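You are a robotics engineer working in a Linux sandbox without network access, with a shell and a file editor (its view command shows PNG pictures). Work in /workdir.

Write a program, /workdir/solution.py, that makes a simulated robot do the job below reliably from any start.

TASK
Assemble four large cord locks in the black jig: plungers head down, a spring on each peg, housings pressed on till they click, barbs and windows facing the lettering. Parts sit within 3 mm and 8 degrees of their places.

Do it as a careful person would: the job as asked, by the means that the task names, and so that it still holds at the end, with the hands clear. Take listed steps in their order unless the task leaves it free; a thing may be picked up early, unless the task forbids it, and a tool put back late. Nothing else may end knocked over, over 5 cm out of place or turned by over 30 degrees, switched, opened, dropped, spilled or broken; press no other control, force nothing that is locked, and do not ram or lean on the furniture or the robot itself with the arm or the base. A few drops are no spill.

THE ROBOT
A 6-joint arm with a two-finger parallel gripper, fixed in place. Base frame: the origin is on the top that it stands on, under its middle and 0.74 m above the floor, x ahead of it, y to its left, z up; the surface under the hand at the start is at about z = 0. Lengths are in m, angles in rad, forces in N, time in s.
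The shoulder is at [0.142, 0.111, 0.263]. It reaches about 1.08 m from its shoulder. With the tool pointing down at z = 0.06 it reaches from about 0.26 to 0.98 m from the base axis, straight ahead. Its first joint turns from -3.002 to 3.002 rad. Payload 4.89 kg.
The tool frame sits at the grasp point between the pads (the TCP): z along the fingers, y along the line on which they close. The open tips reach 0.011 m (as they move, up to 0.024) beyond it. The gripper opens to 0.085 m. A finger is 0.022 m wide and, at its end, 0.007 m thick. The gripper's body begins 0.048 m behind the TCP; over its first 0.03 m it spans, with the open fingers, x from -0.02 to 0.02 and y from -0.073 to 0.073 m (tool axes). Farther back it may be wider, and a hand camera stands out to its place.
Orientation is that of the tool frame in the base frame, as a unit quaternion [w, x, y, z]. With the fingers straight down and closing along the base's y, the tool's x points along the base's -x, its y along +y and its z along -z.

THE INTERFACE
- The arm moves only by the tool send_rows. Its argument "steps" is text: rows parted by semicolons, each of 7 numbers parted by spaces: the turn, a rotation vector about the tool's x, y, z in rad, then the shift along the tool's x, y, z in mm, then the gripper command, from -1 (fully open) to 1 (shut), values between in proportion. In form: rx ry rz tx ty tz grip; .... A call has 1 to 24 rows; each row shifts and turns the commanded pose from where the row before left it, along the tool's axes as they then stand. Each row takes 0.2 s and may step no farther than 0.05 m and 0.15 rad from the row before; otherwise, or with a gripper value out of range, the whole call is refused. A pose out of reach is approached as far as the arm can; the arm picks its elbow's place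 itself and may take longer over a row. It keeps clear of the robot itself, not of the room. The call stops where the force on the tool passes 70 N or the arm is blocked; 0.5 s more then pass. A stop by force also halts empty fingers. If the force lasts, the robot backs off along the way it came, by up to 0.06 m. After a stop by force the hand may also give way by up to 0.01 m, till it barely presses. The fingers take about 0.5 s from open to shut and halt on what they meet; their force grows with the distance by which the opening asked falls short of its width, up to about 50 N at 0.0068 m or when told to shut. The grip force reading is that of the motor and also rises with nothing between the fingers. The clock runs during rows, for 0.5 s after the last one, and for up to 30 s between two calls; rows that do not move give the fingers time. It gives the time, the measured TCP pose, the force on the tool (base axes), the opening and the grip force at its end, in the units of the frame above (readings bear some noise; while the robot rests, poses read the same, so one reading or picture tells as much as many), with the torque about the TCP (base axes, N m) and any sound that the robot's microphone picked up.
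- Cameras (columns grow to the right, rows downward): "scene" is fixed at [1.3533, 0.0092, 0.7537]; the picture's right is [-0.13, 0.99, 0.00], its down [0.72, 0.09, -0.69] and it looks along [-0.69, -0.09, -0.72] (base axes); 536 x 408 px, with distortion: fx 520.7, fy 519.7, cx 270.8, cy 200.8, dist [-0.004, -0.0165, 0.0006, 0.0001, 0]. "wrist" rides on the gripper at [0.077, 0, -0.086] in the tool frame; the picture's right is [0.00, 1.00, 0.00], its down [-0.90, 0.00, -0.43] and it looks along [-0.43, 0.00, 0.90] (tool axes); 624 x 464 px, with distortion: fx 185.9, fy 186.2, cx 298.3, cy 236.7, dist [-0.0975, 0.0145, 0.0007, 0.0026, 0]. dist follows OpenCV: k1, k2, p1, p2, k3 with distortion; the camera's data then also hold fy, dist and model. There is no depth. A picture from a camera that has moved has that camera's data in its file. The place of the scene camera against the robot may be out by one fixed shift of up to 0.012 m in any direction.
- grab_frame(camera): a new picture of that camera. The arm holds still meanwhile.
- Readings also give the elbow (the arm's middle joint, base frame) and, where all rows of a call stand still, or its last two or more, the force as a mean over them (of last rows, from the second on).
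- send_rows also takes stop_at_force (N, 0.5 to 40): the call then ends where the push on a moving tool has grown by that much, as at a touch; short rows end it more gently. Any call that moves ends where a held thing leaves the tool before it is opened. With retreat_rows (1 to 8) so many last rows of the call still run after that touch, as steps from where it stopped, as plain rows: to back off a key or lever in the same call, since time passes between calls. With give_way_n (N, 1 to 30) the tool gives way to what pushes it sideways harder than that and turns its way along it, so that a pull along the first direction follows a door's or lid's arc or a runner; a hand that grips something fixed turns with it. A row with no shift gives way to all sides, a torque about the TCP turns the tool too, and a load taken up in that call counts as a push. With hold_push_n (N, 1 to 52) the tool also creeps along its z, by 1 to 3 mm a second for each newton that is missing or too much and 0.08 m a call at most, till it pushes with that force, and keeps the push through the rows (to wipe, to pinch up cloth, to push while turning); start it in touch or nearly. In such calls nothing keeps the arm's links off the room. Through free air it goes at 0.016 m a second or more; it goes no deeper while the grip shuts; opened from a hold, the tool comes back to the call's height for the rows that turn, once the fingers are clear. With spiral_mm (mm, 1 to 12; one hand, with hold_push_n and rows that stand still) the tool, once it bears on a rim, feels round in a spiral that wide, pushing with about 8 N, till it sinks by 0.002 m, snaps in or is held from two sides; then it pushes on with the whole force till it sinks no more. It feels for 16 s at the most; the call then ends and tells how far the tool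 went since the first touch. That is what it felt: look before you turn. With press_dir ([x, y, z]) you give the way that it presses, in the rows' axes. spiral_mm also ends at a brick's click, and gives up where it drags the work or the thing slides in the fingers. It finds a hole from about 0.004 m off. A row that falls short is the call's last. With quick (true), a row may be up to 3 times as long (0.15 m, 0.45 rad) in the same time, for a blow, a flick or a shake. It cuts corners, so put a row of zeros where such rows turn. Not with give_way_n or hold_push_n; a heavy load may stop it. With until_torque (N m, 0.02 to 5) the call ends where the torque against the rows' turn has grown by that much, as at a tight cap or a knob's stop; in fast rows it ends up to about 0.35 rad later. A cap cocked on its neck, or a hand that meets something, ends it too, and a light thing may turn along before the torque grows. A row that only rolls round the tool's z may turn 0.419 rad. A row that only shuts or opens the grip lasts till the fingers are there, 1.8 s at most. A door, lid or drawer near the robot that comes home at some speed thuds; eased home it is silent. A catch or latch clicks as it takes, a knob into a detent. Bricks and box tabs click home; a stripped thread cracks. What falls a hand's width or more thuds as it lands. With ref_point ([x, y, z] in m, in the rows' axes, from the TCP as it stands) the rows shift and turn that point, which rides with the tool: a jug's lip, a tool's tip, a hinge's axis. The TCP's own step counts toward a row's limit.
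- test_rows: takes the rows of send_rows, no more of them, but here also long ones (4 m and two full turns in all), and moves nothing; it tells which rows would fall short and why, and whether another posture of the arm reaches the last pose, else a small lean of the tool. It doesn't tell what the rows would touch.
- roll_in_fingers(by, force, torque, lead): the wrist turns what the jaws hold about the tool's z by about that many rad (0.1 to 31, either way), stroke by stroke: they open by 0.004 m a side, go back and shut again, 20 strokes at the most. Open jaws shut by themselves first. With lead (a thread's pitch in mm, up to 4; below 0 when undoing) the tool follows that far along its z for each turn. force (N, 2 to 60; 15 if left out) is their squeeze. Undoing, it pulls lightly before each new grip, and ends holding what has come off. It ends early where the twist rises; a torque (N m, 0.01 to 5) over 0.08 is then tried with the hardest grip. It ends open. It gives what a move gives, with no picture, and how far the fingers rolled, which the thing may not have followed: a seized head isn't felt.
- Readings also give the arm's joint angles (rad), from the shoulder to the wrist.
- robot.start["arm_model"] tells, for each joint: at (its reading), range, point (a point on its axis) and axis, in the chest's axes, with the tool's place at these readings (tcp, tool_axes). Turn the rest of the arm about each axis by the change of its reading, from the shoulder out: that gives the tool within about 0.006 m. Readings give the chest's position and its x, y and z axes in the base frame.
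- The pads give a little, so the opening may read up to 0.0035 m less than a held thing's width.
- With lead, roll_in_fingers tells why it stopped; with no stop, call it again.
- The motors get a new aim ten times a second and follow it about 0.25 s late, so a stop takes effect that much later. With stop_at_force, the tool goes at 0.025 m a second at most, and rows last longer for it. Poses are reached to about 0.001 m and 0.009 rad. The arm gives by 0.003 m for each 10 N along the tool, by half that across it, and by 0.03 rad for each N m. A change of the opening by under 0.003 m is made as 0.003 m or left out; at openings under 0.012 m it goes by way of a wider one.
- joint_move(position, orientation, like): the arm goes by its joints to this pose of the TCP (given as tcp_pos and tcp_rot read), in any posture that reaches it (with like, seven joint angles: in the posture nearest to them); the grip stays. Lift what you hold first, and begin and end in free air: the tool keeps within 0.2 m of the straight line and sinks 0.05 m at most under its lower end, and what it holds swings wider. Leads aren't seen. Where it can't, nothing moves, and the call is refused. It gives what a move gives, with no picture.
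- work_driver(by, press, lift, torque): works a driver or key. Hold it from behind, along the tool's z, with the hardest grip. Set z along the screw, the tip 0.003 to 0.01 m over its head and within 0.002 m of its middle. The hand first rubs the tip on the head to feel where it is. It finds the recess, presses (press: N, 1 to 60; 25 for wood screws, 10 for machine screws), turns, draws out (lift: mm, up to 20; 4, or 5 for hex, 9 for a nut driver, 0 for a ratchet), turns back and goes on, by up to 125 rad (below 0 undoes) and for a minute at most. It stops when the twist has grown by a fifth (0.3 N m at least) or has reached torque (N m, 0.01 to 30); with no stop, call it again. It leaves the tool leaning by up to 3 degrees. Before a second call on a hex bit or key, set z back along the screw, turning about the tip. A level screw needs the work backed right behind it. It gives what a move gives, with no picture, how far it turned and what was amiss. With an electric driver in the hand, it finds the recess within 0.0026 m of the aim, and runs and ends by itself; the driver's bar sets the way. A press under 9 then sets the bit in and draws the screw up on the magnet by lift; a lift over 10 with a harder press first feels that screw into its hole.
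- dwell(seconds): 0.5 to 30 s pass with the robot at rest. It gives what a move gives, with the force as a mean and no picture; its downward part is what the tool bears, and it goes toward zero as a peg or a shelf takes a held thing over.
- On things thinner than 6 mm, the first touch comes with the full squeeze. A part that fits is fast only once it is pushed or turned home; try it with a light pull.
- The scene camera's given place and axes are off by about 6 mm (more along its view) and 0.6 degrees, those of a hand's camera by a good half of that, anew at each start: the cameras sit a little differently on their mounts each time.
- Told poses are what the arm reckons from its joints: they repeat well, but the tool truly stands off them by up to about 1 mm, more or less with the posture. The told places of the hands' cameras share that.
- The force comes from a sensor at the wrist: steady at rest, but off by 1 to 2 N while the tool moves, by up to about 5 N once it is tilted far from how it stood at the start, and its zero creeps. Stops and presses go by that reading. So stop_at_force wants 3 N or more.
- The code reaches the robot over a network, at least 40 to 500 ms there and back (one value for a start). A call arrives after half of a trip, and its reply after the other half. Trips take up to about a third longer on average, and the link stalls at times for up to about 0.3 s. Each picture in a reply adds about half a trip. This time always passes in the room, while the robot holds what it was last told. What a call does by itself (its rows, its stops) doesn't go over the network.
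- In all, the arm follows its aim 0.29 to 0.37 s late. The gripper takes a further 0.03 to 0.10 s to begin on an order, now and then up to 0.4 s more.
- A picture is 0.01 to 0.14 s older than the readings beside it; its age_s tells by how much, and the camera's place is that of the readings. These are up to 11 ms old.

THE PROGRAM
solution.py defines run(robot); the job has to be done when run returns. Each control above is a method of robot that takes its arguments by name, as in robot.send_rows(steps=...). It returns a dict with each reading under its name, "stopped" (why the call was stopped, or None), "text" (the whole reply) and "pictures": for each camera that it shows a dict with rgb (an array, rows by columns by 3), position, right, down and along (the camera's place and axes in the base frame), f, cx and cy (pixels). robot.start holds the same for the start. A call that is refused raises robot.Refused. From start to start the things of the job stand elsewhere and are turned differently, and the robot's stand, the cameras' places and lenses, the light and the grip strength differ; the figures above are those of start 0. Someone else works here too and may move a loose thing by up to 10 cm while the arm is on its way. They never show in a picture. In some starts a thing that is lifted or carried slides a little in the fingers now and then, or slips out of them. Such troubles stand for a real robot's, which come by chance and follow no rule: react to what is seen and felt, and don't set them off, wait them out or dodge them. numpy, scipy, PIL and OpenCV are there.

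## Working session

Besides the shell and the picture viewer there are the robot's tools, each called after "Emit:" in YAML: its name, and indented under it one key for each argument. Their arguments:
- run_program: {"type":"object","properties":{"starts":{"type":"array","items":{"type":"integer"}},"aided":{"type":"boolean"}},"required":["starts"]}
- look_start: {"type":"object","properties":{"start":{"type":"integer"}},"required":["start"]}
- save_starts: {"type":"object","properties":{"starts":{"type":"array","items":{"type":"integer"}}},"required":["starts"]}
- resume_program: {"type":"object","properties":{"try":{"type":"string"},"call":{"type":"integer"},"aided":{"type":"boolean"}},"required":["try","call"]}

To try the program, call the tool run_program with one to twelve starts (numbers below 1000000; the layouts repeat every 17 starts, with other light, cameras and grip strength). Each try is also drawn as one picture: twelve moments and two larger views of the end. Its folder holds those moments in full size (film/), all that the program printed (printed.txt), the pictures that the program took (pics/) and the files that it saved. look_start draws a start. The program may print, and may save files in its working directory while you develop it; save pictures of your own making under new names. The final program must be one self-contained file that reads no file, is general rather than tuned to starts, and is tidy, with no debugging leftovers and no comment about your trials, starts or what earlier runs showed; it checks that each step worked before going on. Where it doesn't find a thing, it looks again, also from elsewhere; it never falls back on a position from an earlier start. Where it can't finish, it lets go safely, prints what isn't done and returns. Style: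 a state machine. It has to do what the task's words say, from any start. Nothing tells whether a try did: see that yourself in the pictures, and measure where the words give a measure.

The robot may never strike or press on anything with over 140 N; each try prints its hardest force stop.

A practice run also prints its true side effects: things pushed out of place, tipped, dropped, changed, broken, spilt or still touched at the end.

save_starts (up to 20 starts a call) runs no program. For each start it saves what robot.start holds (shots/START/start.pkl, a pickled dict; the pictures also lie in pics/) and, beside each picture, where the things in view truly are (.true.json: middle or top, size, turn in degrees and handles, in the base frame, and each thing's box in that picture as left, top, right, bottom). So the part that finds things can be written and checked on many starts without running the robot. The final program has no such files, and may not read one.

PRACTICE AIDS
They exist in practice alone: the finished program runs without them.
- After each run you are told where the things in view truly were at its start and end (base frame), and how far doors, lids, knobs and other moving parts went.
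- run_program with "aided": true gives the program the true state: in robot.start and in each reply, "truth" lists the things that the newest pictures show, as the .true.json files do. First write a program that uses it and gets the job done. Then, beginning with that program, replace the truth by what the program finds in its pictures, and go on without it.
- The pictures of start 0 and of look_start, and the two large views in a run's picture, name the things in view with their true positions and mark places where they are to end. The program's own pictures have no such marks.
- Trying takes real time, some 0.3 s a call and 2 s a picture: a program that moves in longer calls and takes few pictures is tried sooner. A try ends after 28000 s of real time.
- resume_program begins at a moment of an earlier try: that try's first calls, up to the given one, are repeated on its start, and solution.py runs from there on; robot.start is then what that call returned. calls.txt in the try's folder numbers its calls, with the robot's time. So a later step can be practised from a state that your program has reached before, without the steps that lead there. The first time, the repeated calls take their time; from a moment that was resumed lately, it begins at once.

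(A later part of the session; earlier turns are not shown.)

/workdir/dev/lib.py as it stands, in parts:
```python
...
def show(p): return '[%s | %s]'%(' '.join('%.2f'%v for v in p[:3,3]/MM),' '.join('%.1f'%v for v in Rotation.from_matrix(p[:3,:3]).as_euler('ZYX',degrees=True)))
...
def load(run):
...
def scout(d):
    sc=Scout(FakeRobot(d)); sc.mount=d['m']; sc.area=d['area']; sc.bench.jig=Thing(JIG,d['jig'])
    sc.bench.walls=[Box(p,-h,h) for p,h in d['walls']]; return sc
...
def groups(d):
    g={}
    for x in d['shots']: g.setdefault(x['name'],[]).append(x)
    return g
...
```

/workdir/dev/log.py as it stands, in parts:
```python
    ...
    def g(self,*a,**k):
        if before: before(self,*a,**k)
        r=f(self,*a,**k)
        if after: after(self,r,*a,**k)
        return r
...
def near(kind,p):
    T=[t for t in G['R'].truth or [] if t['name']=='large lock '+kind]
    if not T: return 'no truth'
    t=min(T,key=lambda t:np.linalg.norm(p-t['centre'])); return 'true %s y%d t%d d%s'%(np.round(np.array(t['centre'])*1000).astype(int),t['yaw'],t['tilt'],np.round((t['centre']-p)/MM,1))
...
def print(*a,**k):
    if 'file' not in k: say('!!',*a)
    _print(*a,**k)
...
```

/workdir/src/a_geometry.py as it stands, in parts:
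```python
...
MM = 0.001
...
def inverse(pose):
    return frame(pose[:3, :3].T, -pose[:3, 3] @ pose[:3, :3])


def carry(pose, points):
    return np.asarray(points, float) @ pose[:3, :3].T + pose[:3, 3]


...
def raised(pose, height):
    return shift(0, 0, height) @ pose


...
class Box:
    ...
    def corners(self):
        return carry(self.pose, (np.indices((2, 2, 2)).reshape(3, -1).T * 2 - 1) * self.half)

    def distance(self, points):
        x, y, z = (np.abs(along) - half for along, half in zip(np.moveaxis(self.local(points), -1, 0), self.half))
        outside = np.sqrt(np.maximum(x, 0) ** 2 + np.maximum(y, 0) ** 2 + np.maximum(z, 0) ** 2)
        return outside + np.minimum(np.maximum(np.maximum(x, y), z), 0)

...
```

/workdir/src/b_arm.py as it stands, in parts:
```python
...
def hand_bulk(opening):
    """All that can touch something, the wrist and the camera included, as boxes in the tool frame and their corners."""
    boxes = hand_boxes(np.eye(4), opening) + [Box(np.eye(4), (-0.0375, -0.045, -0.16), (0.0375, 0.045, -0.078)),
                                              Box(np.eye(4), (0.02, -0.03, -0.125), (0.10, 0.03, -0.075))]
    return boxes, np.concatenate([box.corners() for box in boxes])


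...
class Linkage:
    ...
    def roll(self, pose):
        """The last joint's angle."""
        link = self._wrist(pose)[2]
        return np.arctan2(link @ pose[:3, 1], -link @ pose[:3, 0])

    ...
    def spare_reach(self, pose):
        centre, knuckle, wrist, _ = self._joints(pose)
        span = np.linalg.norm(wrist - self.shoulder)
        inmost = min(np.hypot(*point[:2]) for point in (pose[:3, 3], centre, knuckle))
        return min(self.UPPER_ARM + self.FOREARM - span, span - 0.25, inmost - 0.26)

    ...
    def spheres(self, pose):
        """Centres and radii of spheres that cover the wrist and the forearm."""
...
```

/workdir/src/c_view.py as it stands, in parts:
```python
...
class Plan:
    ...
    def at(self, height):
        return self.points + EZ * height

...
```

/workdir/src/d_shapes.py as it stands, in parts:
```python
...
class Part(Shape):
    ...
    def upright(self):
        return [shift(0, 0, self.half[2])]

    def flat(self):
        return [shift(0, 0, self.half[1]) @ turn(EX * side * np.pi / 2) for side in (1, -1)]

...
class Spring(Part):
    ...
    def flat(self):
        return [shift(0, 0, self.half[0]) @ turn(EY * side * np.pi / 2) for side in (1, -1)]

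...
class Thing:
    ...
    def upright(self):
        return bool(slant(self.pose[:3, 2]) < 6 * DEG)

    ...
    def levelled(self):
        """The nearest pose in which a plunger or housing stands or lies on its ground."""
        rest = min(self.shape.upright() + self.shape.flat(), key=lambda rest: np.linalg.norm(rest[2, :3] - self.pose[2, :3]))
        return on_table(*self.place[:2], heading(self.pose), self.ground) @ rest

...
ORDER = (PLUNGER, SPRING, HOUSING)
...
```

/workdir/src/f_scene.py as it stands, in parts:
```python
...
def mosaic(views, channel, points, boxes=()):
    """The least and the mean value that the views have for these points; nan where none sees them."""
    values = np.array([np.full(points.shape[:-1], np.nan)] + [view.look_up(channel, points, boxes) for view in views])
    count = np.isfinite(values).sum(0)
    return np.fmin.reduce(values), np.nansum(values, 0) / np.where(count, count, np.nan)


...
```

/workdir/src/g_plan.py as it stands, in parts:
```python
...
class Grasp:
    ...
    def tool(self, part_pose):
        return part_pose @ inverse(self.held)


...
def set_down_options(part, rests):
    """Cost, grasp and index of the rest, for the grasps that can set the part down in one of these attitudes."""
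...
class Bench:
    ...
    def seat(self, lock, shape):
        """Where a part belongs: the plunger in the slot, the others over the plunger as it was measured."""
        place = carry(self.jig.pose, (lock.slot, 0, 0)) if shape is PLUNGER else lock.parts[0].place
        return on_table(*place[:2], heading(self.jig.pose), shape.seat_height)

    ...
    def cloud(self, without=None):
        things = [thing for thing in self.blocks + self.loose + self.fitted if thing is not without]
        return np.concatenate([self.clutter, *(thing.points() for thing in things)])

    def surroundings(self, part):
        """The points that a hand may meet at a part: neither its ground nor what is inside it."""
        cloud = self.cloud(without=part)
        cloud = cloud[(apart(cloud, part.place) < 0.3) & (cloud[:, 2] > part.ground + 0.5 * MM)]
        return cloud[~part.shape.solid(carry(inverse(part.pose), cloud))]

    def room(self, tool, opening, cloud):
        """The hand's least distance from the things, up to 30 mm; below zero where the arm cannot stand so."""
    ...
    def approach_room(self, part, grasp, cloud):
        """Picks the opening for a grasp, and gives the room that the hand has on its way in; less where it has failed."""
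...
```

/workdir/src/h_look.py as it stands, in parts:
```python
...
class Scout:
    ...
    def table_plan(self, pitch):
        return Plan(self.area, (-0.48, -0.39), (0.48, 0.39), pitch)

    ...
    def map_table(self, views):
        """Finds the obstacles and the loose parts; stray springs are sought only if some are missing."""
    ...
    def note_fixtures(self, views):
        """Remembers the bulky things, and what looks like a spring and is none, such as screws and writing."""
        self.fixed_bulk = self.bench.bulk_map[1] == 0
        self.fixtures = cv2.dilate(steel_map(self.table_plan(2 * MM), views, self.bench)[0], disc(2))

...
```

View /workdir/runs/039_start106/film.png

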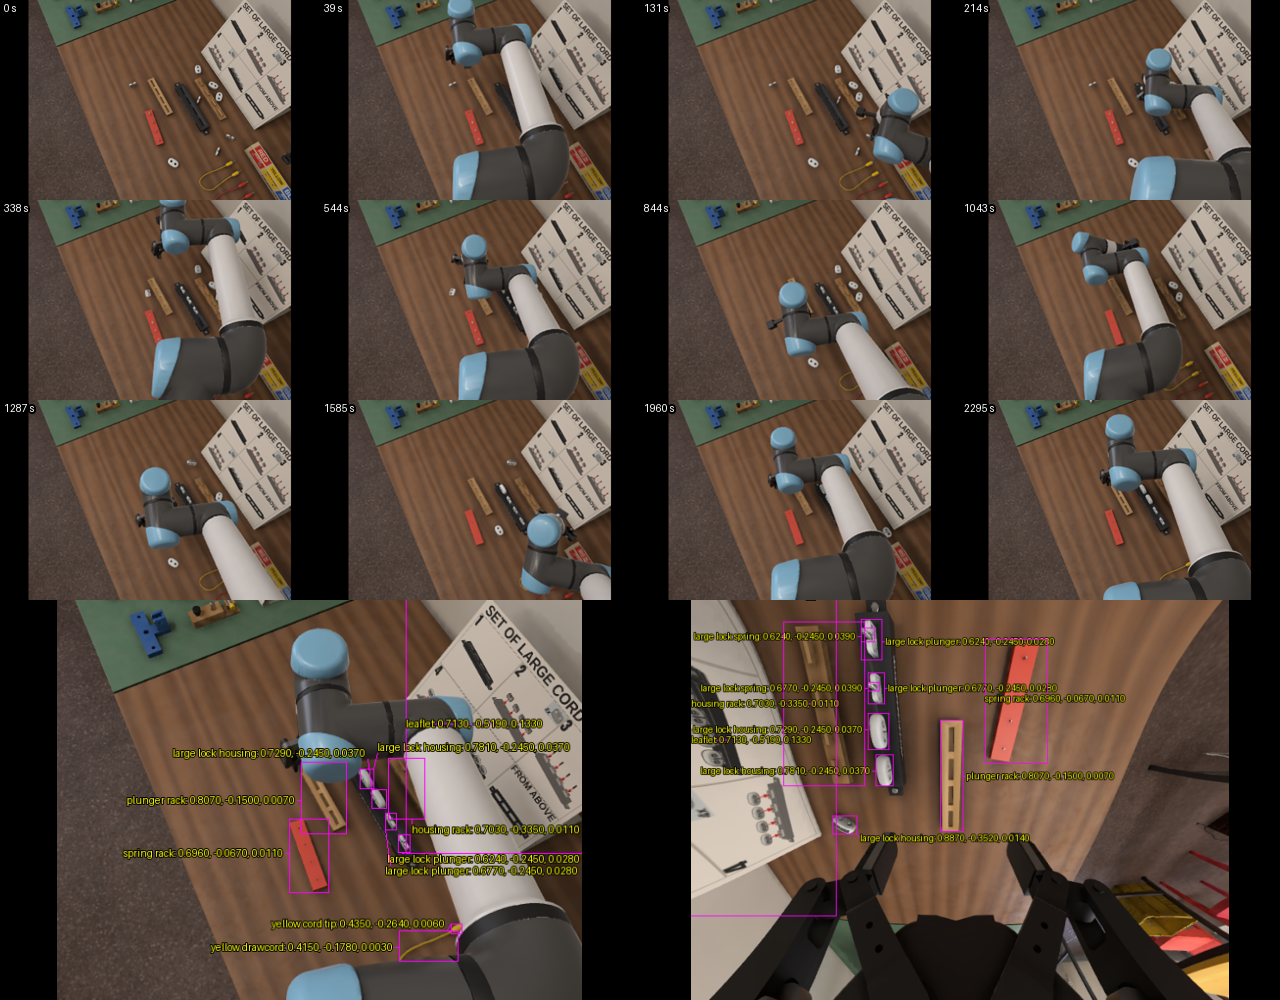

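```bash
cd /workdir && cat dev/lib.py | cut -c1-220; cat dev/t_first.py; sed -n '1,/press 0/p' runs/039_start106/log.txt | cut -c1-200 | sed 's/no truth//' | grep -n -B12 -A3 '!!' | cut -d- -f2- | head -150
```

```text
import glob,pickle,json,sys,time
for f in sorted(glob.glob('/workdir/src/*.py')): exec(compile(open(f).read(),f,'exec'))
def loadpic(f):
    d=json.load(open(f[:-4]+'.json')); d={k:(np.array(v) if isinstance(v,list) else v) for k,v in d.items()}
    d['rgb']=cv2.imread(f)[:,:,::-1].copy(); return d
def tile(ims,cols,out='/tmp/m.png'):
    ims=[np.clip(i,0,255).astype(np.uint8) for i in ims]; ims=[i if i.ndim==3 else np.dstack([i]*3) for i in ims]
    h=max(i.shape[0] for i in ims);w=max(i.shape[1] for i in ims)
    ims=[cv2.copyMakeBorder(i,0,h-i.shape[0],0,w-i.shape[1],0) for i in ims]
    while len(ims)%cols: ims.append(ims[0]*0)
    cv2.imwrite(out,np.vstack([np.hstack(ims[i:i+cols]) for i in range(0,len(ims),cols)])[:,:,::-1])
np.set_printoptions(precision=2,suppress=True,linewidth=160)
def he0():
    m=Mount(); x=np.load('/workdir/dev/he0.npy'); m.correct(np.r_[x[3:],x[:3]]); return m
def pv(f,m,op=0.085): return View(pickle.load(open(f,'rb'))['pictures']['wrist'],m,op)
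def overlay(view,items,size=300,pad=8,boxes=(),center=None,gamma=1):
    E=[find_edges(view,s,p,0.0015,boxes) for s,p in items]
    uv=np.vstack([view.project(e.points) for e in E]) if center is None else view.project(center)
    if len(uv)==0: return np.zeros((size,size,3),np.uint8)
    lo=np.clip(uv.min(0)-pad,0,None);hi=np.minimum(uv.max(0)+pad,view.rgb.shape[1::-1]);sc=size/max((hi-lo).max(),1)
    M=np.array([[sc,0,-lo[0]*sc],[0,sc,-lo[1]*sc]])
    im=cv2.warpAffine((255*(view.rgb/255)**gamma).astype(np.uint8),M,tuple(np.maximum(((hi-lo)*sc).astype(int),1).tolist()),flags=cv2.INTER_CUBIC)
    for e in E:
        for p,q,w in zip(view.project(e.points),view.project(e.points+e.offset[:,None]*e.outward),e.weight):
            a=tuple(((p-lo)*sc).round().astype(int).tolist());b=tuple(((q-lo)*sc).round().astype(int).tolist())
            if w>.2: cv2.line(im,a,b,(255,0,255),1)
            cv2.circle(im,a,1,(0,255,0) if w>.2 else (255,0,0),-1)
    return im
def show(p): return '[%s | %s]'%(' '.join('%.2f'%v for v in p[:3,3]/MM),' '.join('%.1f'%v for v in Rotation.from_matrix(p[:3,:3]).as_euler('ZYX',degrees=True)))
STARTS=(0,1,3,6,9,11,13,14,15)
def dataset(s):
    d=pickle.load(open(f'/workdir/runs/008_start{s}/data.pkl','rb')); m=Mount()
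    return d,m,{x['name']:View(x['pic'],m,0.085) for x in d['shots']}
def shots(run):
    return {x['name']:x for x in pickle.load(open(glob.glob(f'/workdir/runs/{run}*/data.pkl')[0],'rb'))}
def crop(x,c=(298,290),r=70,sc=4):
    im=x['pic']['rgb'] if isinstance(x,dict) else x
    im=np.asarray(im)[max(c[1]-r,0):c[1]+r,max(c[0]-r,0):c[0]+r]
    return cv2.resize(im,None,fx=sc,fy=sc,interpolation=cv2.INTER_CUBIC)
def drawbox(im,view,box,sc=1,col=(0,255,0),off=(0,0)):
    import itertools
    C=np.array(list(itertools.product((-1,1),repeat=3)))
    for a in C:
        for b in C:
            if np.abs(a-b).sum()==2 and tuple(a)<tuple(b):
                uv=view.project(carry(box.pose,np.linspace(a,b,12)*box.half)); uv=uv[uv[:,0]>-900]
                if len(uv)>1: cv2.polylines(im,[(((uv-off)+.5)*sc).astype(np.int32)],False,col,1)
def truthparts(d):
    out=[]
    for t in d['truth']:
        if t['name']=='large lock plunger' and t['tilt']==0: out.append((PLUNGER,on_table(*t['centre'][:2],t['yaw']*DEG,.01075)))
        if t['name']=='large lock housing' and t['tilt']==90 and t['centre'][2]<.0075: out.append((HOUSING,on_table(*t['centre'][:2],t['yaw']*DEG,.007)@turn(EX*np.pi/2)))
    return out
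def calibrated(s):
    import os
    d,m,V=dataset(s); f=f'/workdir/dev/cal{s}.pkl'
    if os.path.exists(f): m.offset,jig=pickle.load(open(f,'rb')); return d,m,V,jig
    cv=[V[k] for k in ('c0','c1','c2','c3','c4','c5')]
    plan=Plan(d['jig'],(-.17,-.08),(.17,.08),2*MM)
    sc,p=find_block(JIG,plan,cv[:3],heading(d['jig'])+np.arange(-8,9,2)*DEG)
    things=[[JIG,p,spread_of(10,.2,.05,5)]]
    calibrate(m,things,cv+[V['s1'],V['s2']],(8,6,4,3,2,1.5,1.5,1,1))
    things+=[[sh,p,spread_of(3,.2,1,5)] for sh,p in truthparts(d)]
    calibrate(m,things,list(V.values()),(3,2,1.5,1,1,1))
    pickle.dump((m.offset,things[0][1]),open(f,'wb')); return d,m,V,things[0][1]
def load(run):
    d=pickle.load(open(glob.glob(f'/workdir/runs/{run}/data.pkl')[0],'rb')); m=Mount(); m.offset=d['mount']
    if glob.glob(f'/workdir/runs/{run}/cal.pkl'): m.offset,d['jig']=pickle.load(open(f'/workdir/runs/{run}/cal.pkl','rb'))
    for x in d['shots']: x['view']=View(x['pic'],m,x['read']['gripper_width'])
    d['m']=m; T={}
    for x in d['shots']:
        if x['name'] in('high','over','jig'):
            for t in x['truth'] or []: T[(t['name'],tuple(t['centre']))]=t
    d['truth']=list(T.values()); return d
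def vs(d,*names): return [x['view'] for x in d['shots'] if x['name'] in names]
class FakeRobot:
    def __init__(s,d): s.start=d['start']
def scout(d):
    sc=Scout(FakeRobot(d)); sc.mount=d['m']; sc.area=d['area']; sc.bench.jig=Thing(JIG,d['jig'])
    sc.bench.walls=[Box(p,-h,h) for p,h in d['walls']]; return sc
def judge(th,truth):
    T=[t for t in truth if t['name'] in('large lock plunger','large lock housing')]
    t=min(T,key=lambda t:np.linalg.norm(th.place-t['centre'])); c=carry(th.pose,[0,0,.0016 if th.shape is PLUNGER else 0])
    tilt=np.degrees(np.arccos(np.clip(th.pose[2,2],-1,1)))
    ok=th.shape.name in t['name'] and np.linalg.norm(c-t['centre'])<.0025 and min(abs(tilt-t['tilt']),abs(180-tilt-t['tilt']) if th.shape is HOUSING else 99)<7
    return ok,'%s %.2f(%.2f) d%s tilt %.0f/%d %s'%(th.shape.name[0].upper(),th.merit,th.agreement,np.round((c-t['centre'])/MM,1),tilt,t['tilt'],t['name'][11]),np.linalg.norm(c-t['centre'])
def vcrop(v,c,r=.03,size=200,gain=1):
    uv=v.project(np.array([c,c+v.pose[:3,0]*r])); k=np.linalg.norm(uv[1]-uv[0]); sc=size/2/k
    M=np.array([[sc,0,size/2-uv[0,0]*sc],[0,sc,size/2-uv[0,1]*sc]]); return cv2.warpAffine(v.rgb*gain,M,(size,size),flags=cv2.INTER_CUBIC)
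def groups(d):
    g={}
    for x in d['shots']: g.setdefault(x['name'],[]).append(x)
    return g
def springs_of(d):
    T={}
    for x in d['shots']:
        if x['name']=='after':
            for t in x['truth']:
                if t['name']=='large lock spring': T[tuple(np.round(t['centre'],2))]=t
    return list(T.values())
exec(open('/workdir/dev/lib.py').read())
for run in sys.argv[1:]:
    d=load(run); g=groups(d); sc=scout(d); b=sc.bench
    k=[k for k in g if k.startswith('calibrate')][0]
    A=[x['view'] for x in g[k]]; V=A[:-7]
    T=list({(t['name'],tuple(t['centre'])):t for x in g[k] for t in x['truth'] or []}.values())
    t0=time.process_time(); sc.map_table(V); t0=time.process_time()-t0
    good=[];bad=[]
    for p in b.loose:
        if p.shape is SPRING: continue
        ok,txt,dist=judge(p,T)
        if ok: good.append('%s%.2f'%(p.shape.name[0],p.merit))
        else: bad.append(txt if dist<.015 else '%s%.2f@%.2f'%(p.shape.name[0],p.merit,apart(p.place,b.jig.place)))
    print(run[4:],'%.0fs'%t0,len(good),' '.join(sorted(good)),'|| ',' ; '.join(bad))
    del d,g,A,V
  88  195    there True 0.88 [ 0.53 -0.18  0.01]
 106  226 seated plunger True [0.2 0.1 0.2 | -0.0 -0.1 -0.2] 0.78 lead 2.3 
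 112  236 insp plunger [716.2 -286.5 11.1 | 128.8 0.0 0.0] 0.71 lead 2.4 gr 0 
 112  236 == fit 2 plunger
 112  236 pick w6.5 o14.5 tilt 0 camz 0.00 held [0.0 0.0 27.5 | 0.0 0.0 180.0] under 14.3
 115  243    there True 0.86 [ 0.22 -0.11  0.01]
 132  271 seated plunger True [-0.3 0.8 0.3 | -0.3 -0.1 0.4] 0.75 lead 2.3 
 138  281 insp plunger [909.6 -70.8 11.0 | 88.1 0.0 0.0] 0.81 lead 2.4 gr 0 
 138  281 == fit 3 plunger
 138  281 pick w6.5 o18.5 tilt 0 camz 0.00 held [0.0 0.0 27.5 | 0.0 0.0 180.0] under 14.3
 141  285    there True 0.91 [-0.09  0.1   0.01]
 146  296    STOP stopped in row 12: the held thing left the tool; the commanded pose is now the measured one [] w 0.0 None
25: 146  296 !! fit: the part has slipped from the fingers
 146  296 == recover 3 plunger
 151  301 == survey 3 plunger
 171  339 [('s', 0.9, 752, -74), ('s', 0.9, 715, -69), ('s', 0.9, 677, -64), ('s', 0.9, 639, -59), ('h', 0.91, 847, -362), ('h', 0.88, 690, -373), ('h', 0.86, 748, -381), ('h', 0.82, 537, -69), ('p', 
 178  365 insp plunger [845.7 -111.4 3.1 | -16.4 0.0 90.0] 0.80 lead 0.0 gr 0 
 178  365 == move 3 plunger
 178  365 pick w31.6 o39.6 tilt 0 camz 0.00 held [-3.0 0.0 21.0 | 90.0 0.0 -90.0] under 1.1
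 181  373    there True 0.84 [ 0.08 -0.09 -0.  ]
 188  386    feel left 2.0 under -0.6 xy [ 0.21 -0.16] F [-0.6 -0.5  0.2] 
 192  392    STOP stopped in row 12: the held thing left the tool; the commanded pose is now the measured one [] w 0.0 thud
35: 192  392 !! move: the part has slipped from the fingers
 192  392 == recover 3 plunger
 197  398 == survey 3 plunger
 218  436 [('s', 0.9, 752, -74), ('s', 0.9, 715, -69), ('s', 0.9, 677, -64), ('s', 0.9, 639, -59), ('h', 0.9, 848, -363), ('h', 0.87, 690, -374), ('h', 0.85, 748, -382), ('h', 0.84, 537, -69), ('p', 0
 225  464 insp plunger [881.0 -52.6 3.1 | 138.5 0.0 90.0] 0.76 lead 0.0 gr 0 
 225  464 == move 3 plunger
 225  464 pick w31.6 o43.6 tilt 0 camz 0.00 held [2.0 0.0 21.0 | 90.0 0.0 -90.0] under 1.1
 229  475    there True 0.65 [ 0.18  0.19 -0.02]
 232  482    feel left 2.0 under -0.5 xy [0.02 0.22] F [ 0.1 -0.4  0.7] 
 235  487    STOP stopped in row 3: the held thing left the tool; the commanded pose is now the measured one [] w 0.0 None
45: 235  487 !! move: the plunger is not in the fingers as it should be
 235  487 == recover 3 plunger
 240  492 == survey 3 plunger
 260  528 [('s', 0.9, 752, -74), ('s', 0.9, 715, -69), ('s', 0.9, 677, -64), ('s', 0.9, 639, -59), ('h', 0.91, 847, -363), ('h', 0.89, 690, -373), ('h', 0.86, 748, -381), ('h', 0.84, 537, -69), ('p', 
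-
 513  984 insp housing [847.0 -362.7 7.1 | -23.0 0.0 90.0] 0.93 lead 2.1 gr 0 
 513  984 == move 0 housing
 513  984 pick w43.2 o55.2 tilt 0 camz 0.00 held [0.0 0.0 16.0 | 90.0 0.0 -90.0] under 1.1
 516  991    there True 0.94 [ 0.13  0.19 -0.02]
 520 1000    feel left 1.7 under -0.8 xy [ 0.19 -0.05] F [-1.  -1.1  0.6] 
 527 1020    feel left 4.8 under 0.8 xy [-0.48 -0.04] F [ 0.2 -0.5  0.9] 
 537 1034 insp housing [867.3 -295.7 7.1 | 160.4 0.0 90.0] 0.90 lead 2.1 gr 0 
 537 1034 == move 0 housing
 537 1034 pick w43.2 o55.2 tilt 55 camz 0.82 held [-6.5 -0.0 17.5 | 90.0 0.0 -145.0] under 0.8
 541 1044    there True 0.92 [ 0.49  0.65 -0.02]
 544 1052    feel left 1.5 under -1.0 xy [ 0.36 -0.3 ] F [ 1.3 -2.4  2.4] 
 552 1064    STOP stopped in row 6: the held thing left the tool; the commanded pose is now the measured one [] w 0.0 None
111: 552 1064 !! move: the part has slipped from the fingers
 552 1064 == recover 0 housing
 557 1069 == survey 0 housing
 577 1106 [('h', 0.88, 691, -374), ('h', 0.85, 749, -382), ('h', 0.82, 537, -69), ('h', 0.88, 887, -353), ('h', 0.53, 685, -357)]
 584 1131 insp housing [690.2 -373.5 7.1 | -43.3 0.0 90.0] 0.93 lead 1.6 gr 0 
 584 1131 == move 0 housing
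 584 1131 pick w40.4 o52.4 tilt 0 camz 0.00 held [0.0 0.0 16.2 | 126.0 0.0 -90.0] under 1.1
 587 1140    there True 0.89 [ 0.06 -0.02 -0.03]
 591 1149    feel left 6.5 under 3.9 xy [0.39 0.04] F [ 0.  -0.5 -0.4] 
120: 591 1149 !! move: the fingers do not reach the ground
 591 1149 == recover 0 housing
 593 1151 == survey 0 housing
 613 1188 [('h', 0.87, 690, -373), ('h', 0.84, 749, -382), ('h', 0.83, 537, -69), ('h', 0.89, 887, -353), ('h', 0.47, 683, -359)]
 620 1213 insp housing [886.9 -352.7 14.1 | -126.8 -0.1 -179.8] 0.86 lead 2.9 gr 0 
 626 1225 insp housing [748.4 -381.7 7.1 | 30.8 0.0 90.0] 0.90 lead 1.7 gr 0 
 626 1225 == move 0 housing
 626 1225 pick w43.2 o51.2 tilt 0 camz 0.00 held [0.0 0.0 16.0 | 90.0 0.0 -90.0] under 1.1
 629 1233    there True 0.93 [ 0.1   0.04 -0.02]
 633 1242    feel left 2.0 under -0.6 xy [ 0.18 -0.31] F [ 0.2 -0.8  0.6] 
 640 1260    feel left 4.8 under 0.5 xy [-0.1  -0.17] F [-0.6 -0.9  0.8] 
 650 1275 insp housing [638.1 -150.7 7.1 | -179.4 0.0 90.0] 0.90 lead 1.6 gr 0 
 650 1275 == move 0 housing
133: 650 1275 !! move: moving parts about does not help
 650 1275 == recover 0 housing
 652 1278 == survey 0 housing
 671 1313 [('h', 0.87, 690, -374), ('h', 0.79, 639, -151), ('h', 0.84, 537, -69), ('h', 0.88, 887, -353), ('h', 0.5, 683, -362)]
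```

```bash
cd /workdir && cat > dev/t_plan.py <<'E'
exec(open('/workdir/dev/lib.py').read())
d=load('039_start106'); g=groups(d); print(list(g)[-22:])
sc=scout(d); b=sc.bench
k=[k for k in g if k.startswith('calibrate')][0]; V=[x['view'] for x in g[k]][:-7]
sc.map_table(V); sc.note_fixtures(V)
for n,l in enumerate(b.locks):
    for s in ORDER[:3 if n<2 else 2]: l.parts.append(Thing(s,b.seat(l,s)))
k=[k for k in g if k.startswith('survey')][-4]; V=[x['view'] for x in g[k]]
sc.map_table(V)
print([(p.shape.name,show(p.pose)) for p in b.loose]); print([(show(w.pose),w.half) for w in b.walls])
pickle.dump((b.clutter,b.spots,b.bulk_map[1]),open('/tmp/b.pkl','wb'))
for p in b.loose:
    p.pose=p.levelled()
    for nm,rests in (('up',p.shape.upright()),('flat',p.shape.flat())):
        O=set_down_options(p,rests); cloud=b.surroundings(p)
        R=np.array([b.approach_room(p,gr,cloud) for c,gr,i in O[:1200]])
        print(p.place,nm,len(O),np.sort(R)[::-1][:8]/MM, 'reach',[round(b.linkage.spare_reach(raised(gr.tool(p.pose),.08))/MM) for c,gr,i in O[:40:4]])
        for c,gr,i in O[:60:10]:
            t=gr.tool(p.pose); boxes,corners=hand_bulk(gr.width); ce,ra=b.linkage.spheres(t)
            print('    ',show(gr.held),'roll %.1f'%b.linkage.roll(t),'wall',[(round(w.distance(carry(t,corners)).min()/MM),round((w.distance(ce)-ra).min()/MM)) for w in b.walls],'room %.1f'%(b.room(t,gr.width,cloud)/MM),'low %.0f'%((ce[:,2]-ra).min()/MM))
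import matplotlib; matplotlib.use('Agg'); import matplotlib.pyplot as plt
plt.figure(figsize=(11,9)); c=b.cloud(); plt.scatter(c[:,0],c[:,1],c=c[:,2],s=3,cmap='jet',vmax=.12); plt.plot(*b.spots[:,:2].T,'g+')
for w in b.walls: q=w.corners(); plt.plot(q[:,0],q[:,1],'k.-')
plt.axis('equal'); plt.colorbar(); plt.tight_layout(); plt.savefig('/tmp/m.png')
E
python dev/t_plan.py; sed -n '/^def find_leaflet/,/^def find_racks/p;/^def find_clutter/,/^class White/p' src/f_scene.py
```

```text
['inspect825', 'inspect832', 'move842', 'inspect863', 'fit870', 'check890', 'check907', 'inspect914', 'survey920', 'inspect954', 'inspect960', 'survey967', 'inspect1011', 'inspect1017', 'survey1024', 'inspect1083', 'inspect1090', 'survey1097', 'inspect1141', 'inspect1147', 'check1154', 'check1160']
[('housing', '[507.54 -390.74 6.49 | 174.3 0.0 89.8]'), ('housing', '[887.41 -352.70 13.61 | 52.9 0.0 0.2]')]
[('[715.00 -540.88 111.33 | -90.0 -61.0 0.0]', array([0.15, 0.23, 0.05])), ('[702.00 -1017.00 500.00 | -90.0 0.0 0.0]', array([0.41, 2.  , 1.5 ]))]
[ 0.51 -0.39  0.01] up 17 [-1000. -1000. -1000. -1000. -1000. -1000. -1000. -1000.] reach [162, 161, 162, 164, 164]
     [-6.50 0.00 17.46 | 90.0 -0.0 -145.0] roll -2.4 wall [(22, 158), (205, 310)] room -11.7 low 34
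     [6.50 0.00 18.46 | -90.0 0.0 -135.0] roll 0.8 wall [(20, 152), (204, 293)] room -13.0 low 82
[ 0.51 -0.39  0.01] flat 614 [   -2.04 -1000.   -1000.   -1000.   -1000.   -1000.   -1000.   -1000.  ] reach [236, 238, 239, 236, 234, 238, 232, 239, 240, 232]
     [0.00 0.00 15.96 | 90.0 0.0 -90.0] roll -2.4 wall [(-15, 67), (119, 166)] room -20.7 low 135
     [0.00 0.00 17.31 | 0.0 0.0 -90.0] roll -0.8 wall [(-5, 68), (162, 166)] room -10.6 low 136
     [3.00 0.00 17.46 | -90.0 0.0 -90.0] roll 0.7 wall [(15, 65), (177, 164)] room -18.5 low 137
     [6.50 0.00 17.46 | 90.0 0.0 -90.0] roll -2.4 wall [(-8, 73), (125, 171)] room -18.4 low 137
     [-0.00 0.00 17.46 | -90.0 0.0 -78.0] roll 0.7 wall [(17, 33), (144, 111)] room -19.3 low 133
     [-5.00 0.00 17.46 | -90.0 0.0 -78.0] roll 0.7 wall [(22, 38), (148, 116)] room -19.8 low 134
[ 0.89 -0.35  0.01] up 860 [7.68 7.68 7.68 7.68 7.68 7.68 7.68 7.68] reach [23, 26, 28, 75, 72, -31, 71, -29, 22, 25]
     [0.00 0.00 15.96 | 90.0 0.0 180.0] roll 0.1 wall [(30, 79), (198, 137)] room 24.1 low 142
     [0.00 -0.00 15.96 | 90.0 0.0 168.0] roll 0.1 wall [(24, 58), (179, 104)] room -1000.0 low 138
     [3.00 0.00 15.96 | -90.0 0.0 168.0] roll -3.1 wall [(26, 59), (160, 106)] room -1000.0 low 139
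     [0.00 0.00 17.46 | 90.0 0.0 180.0] roll 0.1 wall [(31, 80), (198, 137)] room 24.8 low 143
     [5.00 0.00 17.46 | -90.0 0.0 180.0] roll -3.0 wall [(33, 82), (178, 140)] room -1000.0 low 143
     [6.50 -0.00 17.46 | 90.0 0.0 180.0] roll 0.1 wall [(27, 76), (194, 133)] room 21.4 low 143
[ 0.89 -0.35  0.01] flat 30 [-1000. -1000. -1000. -1000. -1000. -1000. -1000. -1000.] reach [-146, -146, -190, 160, 162, 178, -189, -145]
     [-5.00 0.00 17.46 | -90.0 0.0 145.0] roll -3.1 wall [(10, -4), (134, 37)] room -1000.0 low 108
     [5.00 0.00 18.96 | -90.0 0.0 -135.0] roll -3.1 wall [(46, 90), (219, 231)] room -1000.0 low 53
     [-3.00 -0.00 18.46 | 90.0 0.0 -135.0] roll 0.1 wall [(45, 90), (218, 230)] room -16.4 low 54
def find_leaflet(plan, views, near):
    """Boxes for the leaning board and the wall behind it; its foot is the edge of a broad pale patch near a point."""
    pale = broad(np.nan_to_num(mosaic(views, "white", plan.at(0))[0]) > 0.35, plan, 12 * MM)
    feet = []
    for contour in cv2.findContours(pale.astype(np.uint8), cv2.RETR_EXTERNAL, cv2.CHAIN_APPROX_NONE)[0]:
        if cv2.contourArea(contour) * plan.pitch ** 2 > 0.015:
            rim = plan.points[contour[:, 0, 1], contour[:, 0, 0]]
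            for yaw in np.arange(0, 360, 1) * DEG:
                pose = on_table(*near[:2], yaw)
                x, y, _ = carry(inverse(pose), rim).T
                foot = np.percentile(x, 5)
                on_foot = np.abs(x - foot) < 4 * MM
                if foot > 0.03 and np.median(x) - foot < 0.25:
                    feet.append((np.sum(on_foot) * np.exp(-foot / 0.2), pose @ shift(np.median(x[on_foot])), y[on_foot]))
    if not feet:
        return []
    _, pose, along = max(feet, key=lambda foot: foot[0])
    spare = 0.015 + max(0.42 - np.ptp(along), 0)
    return [Box(pose @ turn(-EY * 61 * DEG), (0, along.min() - spare, -0.1), (0.31, along.max() + spare, 0)),
            Box(pose, (0.19, -2, -1), (1, 2, 2))]


def find_clutter(plan, views, blocks, walls, known_bulk):
def find_clutter(plan, views, blocks, walls, known_bulk):
    """Points that fill the space of unknown things, the cells that are bare, and the cells that bulky things take.
    """Points that fill the space of unknown things, the cells that are bare, and the cells that bulky things take.


    What is not seen, on the plan or around it, counts as taken by something bulky.
    What is not seen, on the plan or around it, counts as taken by something bulky.
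    """
    """
    covered = covered_table(plan, views) | known_bulk
    covered = covered_table(plan, views) | known_bulk
    unknown = covered & ~np.any([plan.footprint(block.points(), 5 * MM) for block in blocks], 0)
    unknown = covered & ~np.any([plan.footprint(block.points(), 5 * MM) for block in blocks], 0)
    bulky = plan.grown(broad(unknown, plan, 24 * MM), 12 * MM) & unknown | known_bulk
    bulky = plan.grown(broad(unknown, plan, 24 * MM), 12 * MM) & unknown | known_bulk
    tall = plan.grown(bulky, 6 * MM)
    tall = plan.grown(bulky, 6 * MM)
    for wall in walls:
    for wall in walls:
        tall &= ~plan.footprint(wall.corners(), 18 * MM)
        tall &= ~plan.footprint(wall.corners(), 18 * MM)
    rim = tall & plan.grown(~tall, 4 * MM)
    rim = tall & plan.grown(~tall, 4 * MM)
    sparse = np.zeros(plan.shape, bool)
    sparse = np.zeros(plan.shape, bool)
    sparse[::4, ::4] = True
    sparse[::4, ::4] = True
    points = [plan.at(0.012)[unknown & ~plan.grown(bulky, 6 * MM)], plan.at(0.085)[tall & sparse]]
    points = [plan.at(0.012)[unknown & ~plan.grown(bulky, 6 * MM)], plan.at(0.085)[tall & sparse]]
    points += [plan.at(height)[rim] for height in np.arange(0.013, 0.086, 0.018)]
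    points += [plan.at(height)[rim] for height in np.arange(0.013, 0.086, 0.018)]
    around = lattice(plan.low - 0.2, 0.2 - plan.low, 0.015)
    around = lattice(plan.low - 0.2, 0.2 - plan.low, 0.015)
    points.append(carry(plan.pose, np.insert(around[(np.abs(around) > -plan.low).any(-1)], 2, 0.085, 1)))
    points.append(carry(plan.pose, np.insert(around[(np.abs(around) > -plan.low).any(-1)], 2, 0.085, 1)))
    return np.concatenate(points), ~covered, bulky
    return np.concatenate(points), ~covered, bulky




def lettering_contrast(jig, views):
def lettering_contrast(jig, views):
    """How much more the jig's -y side than its +y side bears a pale line of writing, with black above and below it."""
    """How much more the jig's -y side than its +y side bears a pale line of writing, with black above and below it."""
    contrasts = []
    contrasts = []
    for side in (-1, 1):
    for side in (-1, 1):
        face = carry(jig.pose, lattice((-0.06, side * JIG.size[1] / 2, 0.002), (0.06, side * JIG.size[1] / 2, 0.018), 1 * MM))
        face = carry(jig.pose, lattice((-0.06, side * JIG.size[1] / 2, 0.002), (0.06, side * JIG.size[1] / 2, 0.018), 1 * MM))
        lights = [view.look_up("light", face)[:, 0] for view in views if side * unit(view.eye - jig.place) @ jig.pose[:3, 1] > 0.3]
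        lights = [view.look_up("light", face)[:, 0] for view in views if side * unit(view.eye - jig.place) @ jig.pose[:3, 1] > 0.3]
        lines = [np.log(light[:, 5:11].mean(1) / np.maximum(light[:, :2].mean(1), light[:, 14:].mean(1))) for light in lights]
        lines = [np.log(light[:, 5:11].mean(1) / np.maximum(light[:, :2].mean(1), light[:, 14:].mean(1))) for light in lights]
        contrasts.append(max([np.nanmedian(line) for line in lines if np.isfinite(line).mean() > 0.5], default=0.15))
        contrasts.append(max([np.nanmedian(line) for line in lines if np.isfinite(line).mean() > 0.5], default=0.15))
    return contrasts[0] - contrasts[1]
    return contrasts[0] - contrasts[1]




def slot_offset(jig, views):
def slot_offset(jig, views):
    """How far along the jig its dark slots lie from where its outline puts them."""
    """How far along the jig its dark slots lie from where its outline puts them."""
    shifts = np.arange(-7, 7, 0.1) * MM
    shifts = np.arange(-7, 7, 0.1) * MM
    band = lattice((0.6, -2, 0), (2.2, 2, 0), 0.8).reshape(-1, 3) * MM
    band = lattice((0.6, -2, 0), (2.2, 2, 0), 0.8).reshape(-1, 3) * MM
    contrasts = []
    contrasts = []
    for view, slot, end in product(views, SLOTS, (-1, 1)):
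    for view, slot, end in product(views, SLOTS, (-1, 1)):
        edge = np.c_[slot + end * SLOT_LENGTH / 2 + shifts, 0 * shifts, 0 * shifts + JIG.size[2]][:, None]
        edge = np.c_[slot + end * SLOT_LENGTH / 2 + shifts, 0 * shifts, 0 * shifts + JIG.size[2]][:, None]
        outer, inner = (view.look_up("light", carry(jig.pose, edge + band * (side, 1, 1))) for side in (end, -end))
        outer, inner = (view.look_up("light", carry(jig.pose, edge + band * (side, 1, 1))) for side in (end, -end))
        contrasts.append(np.clip(np.log((outer.mean(1) + 0.02) / (inner.mean(1) + 0.02)), -0.5, 0.5))
        contrasts.append(np.clip(np.log((outer.mean(1) + 0.02) / (inner.mean(1) + 0.02)), -0.5, 0.5))
    return shifts[np.nansum(contrasts, 0).argmax()]
    return shifts[np.nansum(contrasts, 0).argmax()]




def orientations(shape):
def orientations(shape):
    """Ways that a part can stand or lie on a level top, and ways that it can lean on something."""
    """Ways that a part can stand or lie on a level top, and ways that it can lean on something."""
    yaws = np.arange(0, 360, 12) * DEG
    yaws = np.arange(0, 360, 12) * DEG
    level = [turn(EZ * yaw) for yaw in yaws[:15]] + [turn(EZ * yaw) @ turn(EX * np.pi / 2) for yaw in yaws]
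    level = [turn(EZ * yaw) for yaw in yaws[:15]] + [turn(EZ * yaw) @ turn(EX * np.pi / 2) for yaw in yaws]
    spins = np.arange(0, 360 if shape is PLUNGER else 180, 22.5) * DEG
    spins = np.arange(0, 360 if shape is PLUNGER else 180, 22.5) * DEG
    leaning = [turn(EZ * yaw) @ turn(EX * (90 - lean) * DEG) @ turn(EY * spin)
    leaning = [turn(EZ * yaw) @ turn(EX * (90 - lean) * DEG) @ turn(EY * spin)
               for lean, count in ((20, 8), (40, 12), (60, 16), (78, 18))
               for lean, count in ((20, 8), (40, 12), (60, 16), (78, 18))
               for yaw in np.arange(count) * 2 * np.pi / count for spin in spins]
               for yaw in np.arange(count) * 2 * np.pi / count for spin in spins]
    return np.array(level)[:, :3, :3], np.array(leaning)[:, :3, :3]
    return np.array(level)[:, :3, :3], np.array(leaning)[:, :3, :3]




class WhitePatch:
class WhitePatch:
    """The space around a white speck, with how white the views see each place in it."""
    PITCH = 1.5 * MM

    def __init__(self, centre, ground, views, boxes, others):
        self.centre, self.ground, self.others = centre, ground, others
        self.views = sorted((view for view in views if np.isfinite(view.look_up("speck", centre[None], boxes)[0])),
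                            key=lambda view: np.linalg.norm(view.eye - centre))[:6]
        self.low = np.r_[centre[:2] - 48 * MM, ground - 6 * MM]
        self.grid = lattice(self.low, self.low + np.array([96, 96, 57]) * MM, self.PITCH)
        self.boxes = [box for box in boxes if box.distance(centre) < 0.09]
        least, mean = mosaic(self.views, "speck", self.grid, self.boxes)
        self.white = np.nan_to_num((least + mean) / 2, nan=0.25).astype(np.float32)
        for other in others:
            self.white[other.shape.solid(carry(inverse(other.pose), self.grid))] = 0.25
        self.white[self.grid[..., 2] < ground] = 0.25

    def guesses(self, shape, turns, count):
        """The poses in which the shape is white inside and not outside, the best few that differ."""
        column = self.white[:, :, 4:].max(2)
        near = np.linalg.norm(self.grid[:, :, 0, :2] - self.centre[:2], axis=-1) < 20 * MM
        cells = thinned(np.argwhere(near & (column > 0.5 * column[near].max())), 200)
        strides = np.array(self.white.strides) // self.white.itemsize
        flat, bases = self.white.ravel(), cells @ strides[:2]
        rated = []
        for axes in turns:
            height = self.ground + shape.resting_height(axes)
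            core, shell = (np.rint((points @ axes.T + EZ * (height - self.low[2])) / self.PITCH).astype(int) @ strides
                           for points in (shape.core, shape.shell))
            score = flat[bases[:, None] + core].mean(1) - flat[bases[:, None] + shell].mean(1)
            rated.append((score.max(), frame(axes, np.r_[self.grid[(*cells[score.argmax()], 0)][:2], height])))
        chosen = []
        for _, pose in sorted(rated, key=lambda entry: -entry[0])[:12 * count]:
            if all(np.linalg.norm(gap(pose @ flip, other)[3:]) > 25 * DEG for other in chosen for flip in shape.flips):
                chosen.append(pose)
        return chosen[:count]

    def overlap(self, thing):
        """How well the part's silhouettes and the white in the pictures cover each other."""
        both = either = 0.0
        to_part = inverse(thing.pose)
        for view in self.views[:4]:
            sight = unit(thing.place - view.eye)
            across = unit(np.cross(sight, EX))
            reach = np.linalg.norm(thing.shape.half) + 6 * MM
            window = lattice((-reach,) * 2, (reach,) * 2, reach / 18).reshape(-1, 2)
            points = thing.place + window[np.hypot(*window.T) < reach] @ [across, np.cross(sight, across)]
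            white = view.look_up("speck", points)
            inside = thing.shape.covers(carry(to_part, view.eye), carry(to_part, points))
            usable = np.isfinite(white) & ~view.hidden(points, self.boxes)
            for other in self.others:
                if np.linalg.norm(other.place - thing.place) < 0.06:
                    back = inverse(other.pose)
                    usable &= inside | ~other.shape.covers(carry(back, view.eye), carry(back, points))
            both += (white * inside)[usable].sum()
            either += np.maximum(white, inside)[usable].sum()
        return both / (either + 1)

    def fitted(self, shape, pose, leaning):
        """The part as it fits best near a pose, with a merit between 0 and 1. One view alone proves little."""
        spread = spread_of(4, 2, 25, 25) if leaning else spread_of(5, 0.5, 1, 25)
        thing = fit_pose(shape, pose, self.views, spread, (5, 4, 3, 2, 1.5, 1, 1), self.boxes)
        thing.merit = np.sqrt(thing.agreement * self.overlap(thing)) - 0.04 * leaning - 0.2 * (len(self.views) < 2)
        return thing

    def fits(self, leaning):
        return [self.fitted(shape, pose, leaning) for shape in (PLUNGER, HOUSING)
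                for pose in self.guesses(shape, orientations(shape)[leaning], 6 if leaning else 2)]


def white_map(plan, views, bench):
    """For each cell, how much the views agree on something white above it that is not a checked lock."""
    floor, boxes = bench.floor(plan), bench.boxes()
    for view in views:
        view.mark_specks(bench.jig.boxes())
    white = np.zeros(plan.shape, np.float32)
    for height in np.array([3, 7, 13, 20]) * MM:
        level = np.nan_to_num(mosaic(views, "speck", plan.at(floor[..., None] + height), boxes)[0])
        white = np.maximum(white, level * bench.open_table(plan, height))
    for part in bench.checked:
        white[plan.footprint(part.points(), 6 * MM)] = 0
    return cv2.GaussianBlur(white, (0, 0), 3.5 * MM / plan.pitch)


def find_parts(plan, views, bench, thorough):
    """The white parts that lie loose on the plan. Leaning poses are tried beside known things or, if thorough, anywhere."""
    white, found = white_map(plan, views, bench), []
    for _ in range(24):
        cell = np.unravel_index(white.argmax(), white.shape)
        if white[cell] < 0.2:
            break
        spot = plan.points[cell]
        white[apart(plan.points, spot) < 14 * MM] = 0
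        patches = [WhitePatch(spot + EZ * (ground + 0.012), ground, views, bench.boxes(), found + bench.checked)
                   for ground in bench.floors_near(spot, 0.0)]
        patches = [patch for patch in patches if patch.views]
        things = [thing for patch in patches for thing in patch.fits(leaning=False)]
        things += [patch.fitted(part.shape, part.pose, part.off_level() > 2 * MM) for patch in patches[:1] for part in bench.loose
                   if part.shape is not SPRING and apart(part.place, spot) < 14 * MM]
        props = bench.blocks + [part for part in found + bench.loose if part.merit > LIKELY]
        propped = any(apart(prop.points(), spot).min() < 22 * MM for prop in props)
        if (thorough or propped) and all(thing.merit < 0.78 for thing in things):
            things += [thing for patch in patches for thing in patch.fits(leaning=True)]
        thing = max(things, key=lambda thing: thing.merit, default=None)
        if thing and thing.merit > 0.35:
            found.append(thing)
            white[plan.footprint(thing.points(), 9 * MM)] = 0
    return [thing for thing in found
            if not any(part.shape is thing.shape and apart(part.place, thing.place) < 5 * MM for part in bench.fitted)
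            and not any(thing.merit < min(other.merit, LIKELY) and apart(other.place, thing.place) < 14 * MM for other in found)]

Traceback (most recent call last):
  File "/workdir/dev/t_plan.py", line 21, in <module>
    import matplotlib; matplotlib.use('Agg'); import matplotlib.pyplot as plt
    ^^^^^^^^^^^^^^^^^
ModuleNotFoundError: No module named 'matplotlib'
```

```bash
cd /workdir && cat >> dev/lib.py <<'E'
def topmap(sc,V,extra=(),out='/tmp/m.png'):
    b=sc.bench; plan=sc.table_plan(1*MM); P=plan.at(0)
    im=np.dstack([np.nan_to_num(mosaic(V,'light',P)[1])]*3); im=np.clip(im/np.percentile(im,97),0,1)**.6*255; im=np.ascontiguousarray(im.astype(np.uint8))
    def px(p): q=(carry(inverse(plan.pose),p)[...,:2]-plan.low)/plan.pitch; return q
    for p,q in zip(b.clutter,px(b.clutter)): cv2.circle(im,(int(q[1]),int(q[0])),1,(255,0,0) if p[2]>.02 else (255,255,0),-1)
    for q in px(b.spots): cv2.circle(im,(int(q[1]),int(q[0])),1,(0,255,0),-1)
    for p,col in extra:
        q=px(p); cv2.circle(im,(int(q[1]),int(q[0])),4,col,-1)
    cv2.imwrite(out,im[:,:,::-1])
E
sed -i '/^import matplotlib/,$d' dev/t_plan.py; echo 'topmap(sc,V)' >> dev/t_plan.py; python dev/t_plan.py > /dev/null && echo ok; sed -n '/^class Plan/,/^def mosaic/p' src/c_view.py | head -50; sed -n '/^def covered_table/,/^def /p' src/f_scene.py; sed -n '/^class Part/,/^class Housing/p' src/d_shapes.py
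```

```text
ok
class Plan:
    """A regular grid of points on a level plane."""

    def __init__(self, pose, low, high, pitch):
        self.pose, self.low, self.pitch = pose, np.asarray(low, float), pitch
        x, y = np.meshgrid(np.arange(low[0], high[0], pitch), np.arange(low[1], high[1], pitch))
        self.shape = x.shape
        self.points = carry(pose, np.stack([x, y, 0 * x], -1))

    def at(self, height):
        return self.points + EZ * height

    def cells(self, points):
        """Column and row of points."""
        return (carry(inverse(self.pose), points)[..., :2] - self.low) / self.pitch

    def grown(self, mask, margin):
        return cv2.dilate(mask.astype(np.uint8), disc(margin / self.pitch)) > 0

    def footprint(self, points, margin):
        """The cells under the convex hull of the points, and within a margin of it."""
        mask = np.zeros(self.shape, np.uint8)
        cv2.fillConvexPoly(mask, cv2.convexHull(np.rint(self.cells(points)).astype(np.int32)), 1)
        return self.grown(mask, margin)

    def bar_mean(self, image, yaw, length, width, along=0.0, across=0.0):
        """For each cell, the mean of the image over a rectangle laid there."""
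        reach = int(np.hypot(length / 2 + abs(along), width / 2 + abs(across)) / self.pitch) + 2
        x, y = np.meshgrid(*[np.arange(-reach, reach + 1) * self.pitch] * 2)
        angle = yaw - heading(self.pose)
        a = x * np.cos(angle) + y * np.sin(angle) - along
        b = y * np.cos(angle) - x * np.sin(angle) - across
        kernel = (np.clip((length / 2 - np.abs(a)) / self.pitch + 0.5, 0, 1)
                  * np.clip((width / 2 - np.abs(b)) / self.pitch + 0.5, 0, 1))
        return cv2.filter2D(image.astype(np.float32), -1, (kernel / kernel.sum()).astype(np.float32),
                            borderType=cv2.BORDER_CONSTANT)


def disc(radius):
    return cv2.getStructuringElement(cv2.MORPH_ELLIPSE, (2 * round(radius) + 1,) * 2)


def ramp(value, low, high):
    return np.clip((value - low) / (high - low), 0, 1)


def without_sheen(white):
    """Takes the broad gleam of the table's varnish out of the white channel."""
    small = np.clip(white[::4, ::4] * 100 + 100, 70, 130).astype(np.uint8)
    sheen = cv2.resize(cv2.medianBlur(small, 25).astype(np.float32), white.shape[::-1])
def covered_table(plan, views):
    """The cells where no view shows bare table."""
    foreign = np.nan_to_num(mosaic(views, "foreign", plan.at(0))[0], nan=2.0)
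    return cv2.medianBlur(foreign.astype(np.float32), 3) > 0.9


def broad(mask, plan, radius):
class Part(Shape):
    """A part of a lock. Its origin is its middle, x runs along it, z points up as it is assembled.

    Marks tell its flips apart, while its twins are poses that make no difference. Looks are sets of directions
    to see it from. It is lowered from entry above its seat, at the offsets of search, till it stops within seat_play.
    """
    marks = ()
    twins = seat_turns = [np.eye(4)]

    def sample_volume(self):
        """Points on its surface (skin), well inside it (core) and just outside it (shell)."""
        grid = lattice(-self.half - 5 * MM, self.half + 5 * MM, 0.5 * MM)
        inside = self.solid(grid)
        depth, height = ndimage.distance_transform_edt(inside) / 2, ndimage.distance_transform_edt(~inside) / 2
        self.spans = [(-self.half, self.half)]
        self.skin = thinned(grid[inside & (depth < 0.6)], 900)
        self.core = thinned(grid[depth >= 1.4], 48)
        self.shell = thinned(grid[(height > 2) & (height < 4)], 64)

    def upright(self):
        return [shift(0, 0, self.half[2])]

    def flat(self):
        return [shift(0, 0, self.half[1]) @ turn(EX * side * np.pi / 2) for side in (1, -1)]

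    def resting_height(self, axes):
        return -(self.skin @ axes[2]).min()

    def covers(self, eye, points):
        """Which lines of sight through these points meet the part."""
        reach = np.linalg.norm(self.half)
        sight = unit(points - eye)
        nearest = points - (points * sight).sum(-1, keepdims=True) * sight
        return self.solid(nearest + np.arange(-reach, reach, 1.5 * MM)[:, None, None] * sight).any(0)


class Plunger(Part):
    """The head is on -z, the barb on -y."""
    name = "plunger"
    half = np.array([15.8, 3.1, 10.75]) * MM
    HALF_PROFILE = [(0, -10.75), (7.5, -10.5), (13.8, -9.75), (15.3, -8.55), (15.8, -5.75), (15.8, 6.25), (14.6, 9.05),
                    (11.8, 10.75), (4.0, 10.75), (2.9, 9.45), (2.9, 2.55), (1.45, 2.55), (0.75, 13.85)]
    grips = [grip(EY, 6.5, (0, 0, 6.75), [3.5], 2.5),
             *(grip(EY, 6.5, (x, 0, 6.75), [3.5], 3, cost=0.4) for x in (-9, 9)),
             *(grip(EX, 31.6, (0, 0, z), [2, 3, 4.5], 1.75, cost=0.6) for z in (2, 4.5)),
             *(grip(EZ, 21.5, (x, 0, 0.1), [2, 3, 4.5], 2, cost=0.9) for x in (-8, 8))]
    flips = [np.eye(4), turn(EZ * np.pi)]
    looks = [[(0, -42), (0, 0), (0, 42)], [(25, 0), (0, 0)], [(-25, 0), (12, 0)]]
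    seat_height, entry, seat_play, seat_force = 26.75 * MM, 10 * MM, 1.4 * MM, 12
    search = [(0, 0), (1.2, 0), (-1.2, 0), (0, 0.9), (0, -0.9), (2.6, 0), (-2.6, 0), (0, 1.8), (0, -1.8)]

    def __init__(self):
        super().__init__()
        right = np.array(self.HALF_PROFILE)
        profile = np.r_[right, right[:0:-1] * (-1, 1)]
        angles = -np.arange(12) * np.pi / 6
        holes = [(x, 3.75) + 4.05 * np.c_[np.cos(angles), np.sin(angles)] for x in (-9, 9)]
        for loop in (profile, *holes):
            self.add_prism(np.insert(loop, 1, 0, 1) * MM, -3.0 * MM, 3.0 * MM, -EY, 1.3 * MM)
        x, _, z = self.rim[:, 0].T
        self.rim = self.rim[(np.abs(x) > 2 * MM) | (z < 0)]
        self.face = np.zeros((300, 340), np.uint8)
        cv2.fillPoly(self.face, [np.round((loop + (17, 15)) * 10).astype(np.int32) for loop in (profile, *holes)], 1)
        self.sample_volume()
        barb = lattice((-0.7, -4.1, 0), (0.7, -3.7, 0), 0.35).reshape(-1, 3) * MM
        self.marks = [Mark(barb, np.r_[barb - EX * 2.9 * MM, barb + EX * 2.9 * MM],
                           lambda to_eye: abs(to_eye[1]) < 0.07, threshold=0.15, scale=0.4)]

    def solid(self, points):
        column = np.clip(points[..., 0] / MM * 10 + 170, 0, 339).astype(int)
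        row = np.clip(points[..., 2] / MM * 10 + 150, 0, 299).astype(int)
        peg = (np.abs(points[..., 0]) < 2 * MM) & (points[..., 2] > 2.55 * MM)
        return (self.face[row, column] > 0) & (np.abs(points[..., 1]) < np.where(peg, 1.0 * MM, 3.0 * MM))


class Housing(Part):
```

```bash
cd /workdir && sed -i 's/(int(q\[1\]),int(q\[0\]))/(int(q[0]),int(q[1]))/g' dev/lib.py && sed -i 's/topmap(sc,V)/topmap(sc,V,[(p.place,(255,0,255)) for p in b.loose])/' dev/t_plan.py && python dev/t_plan.py > /dev/null && echo ok
```

```text
ok
```

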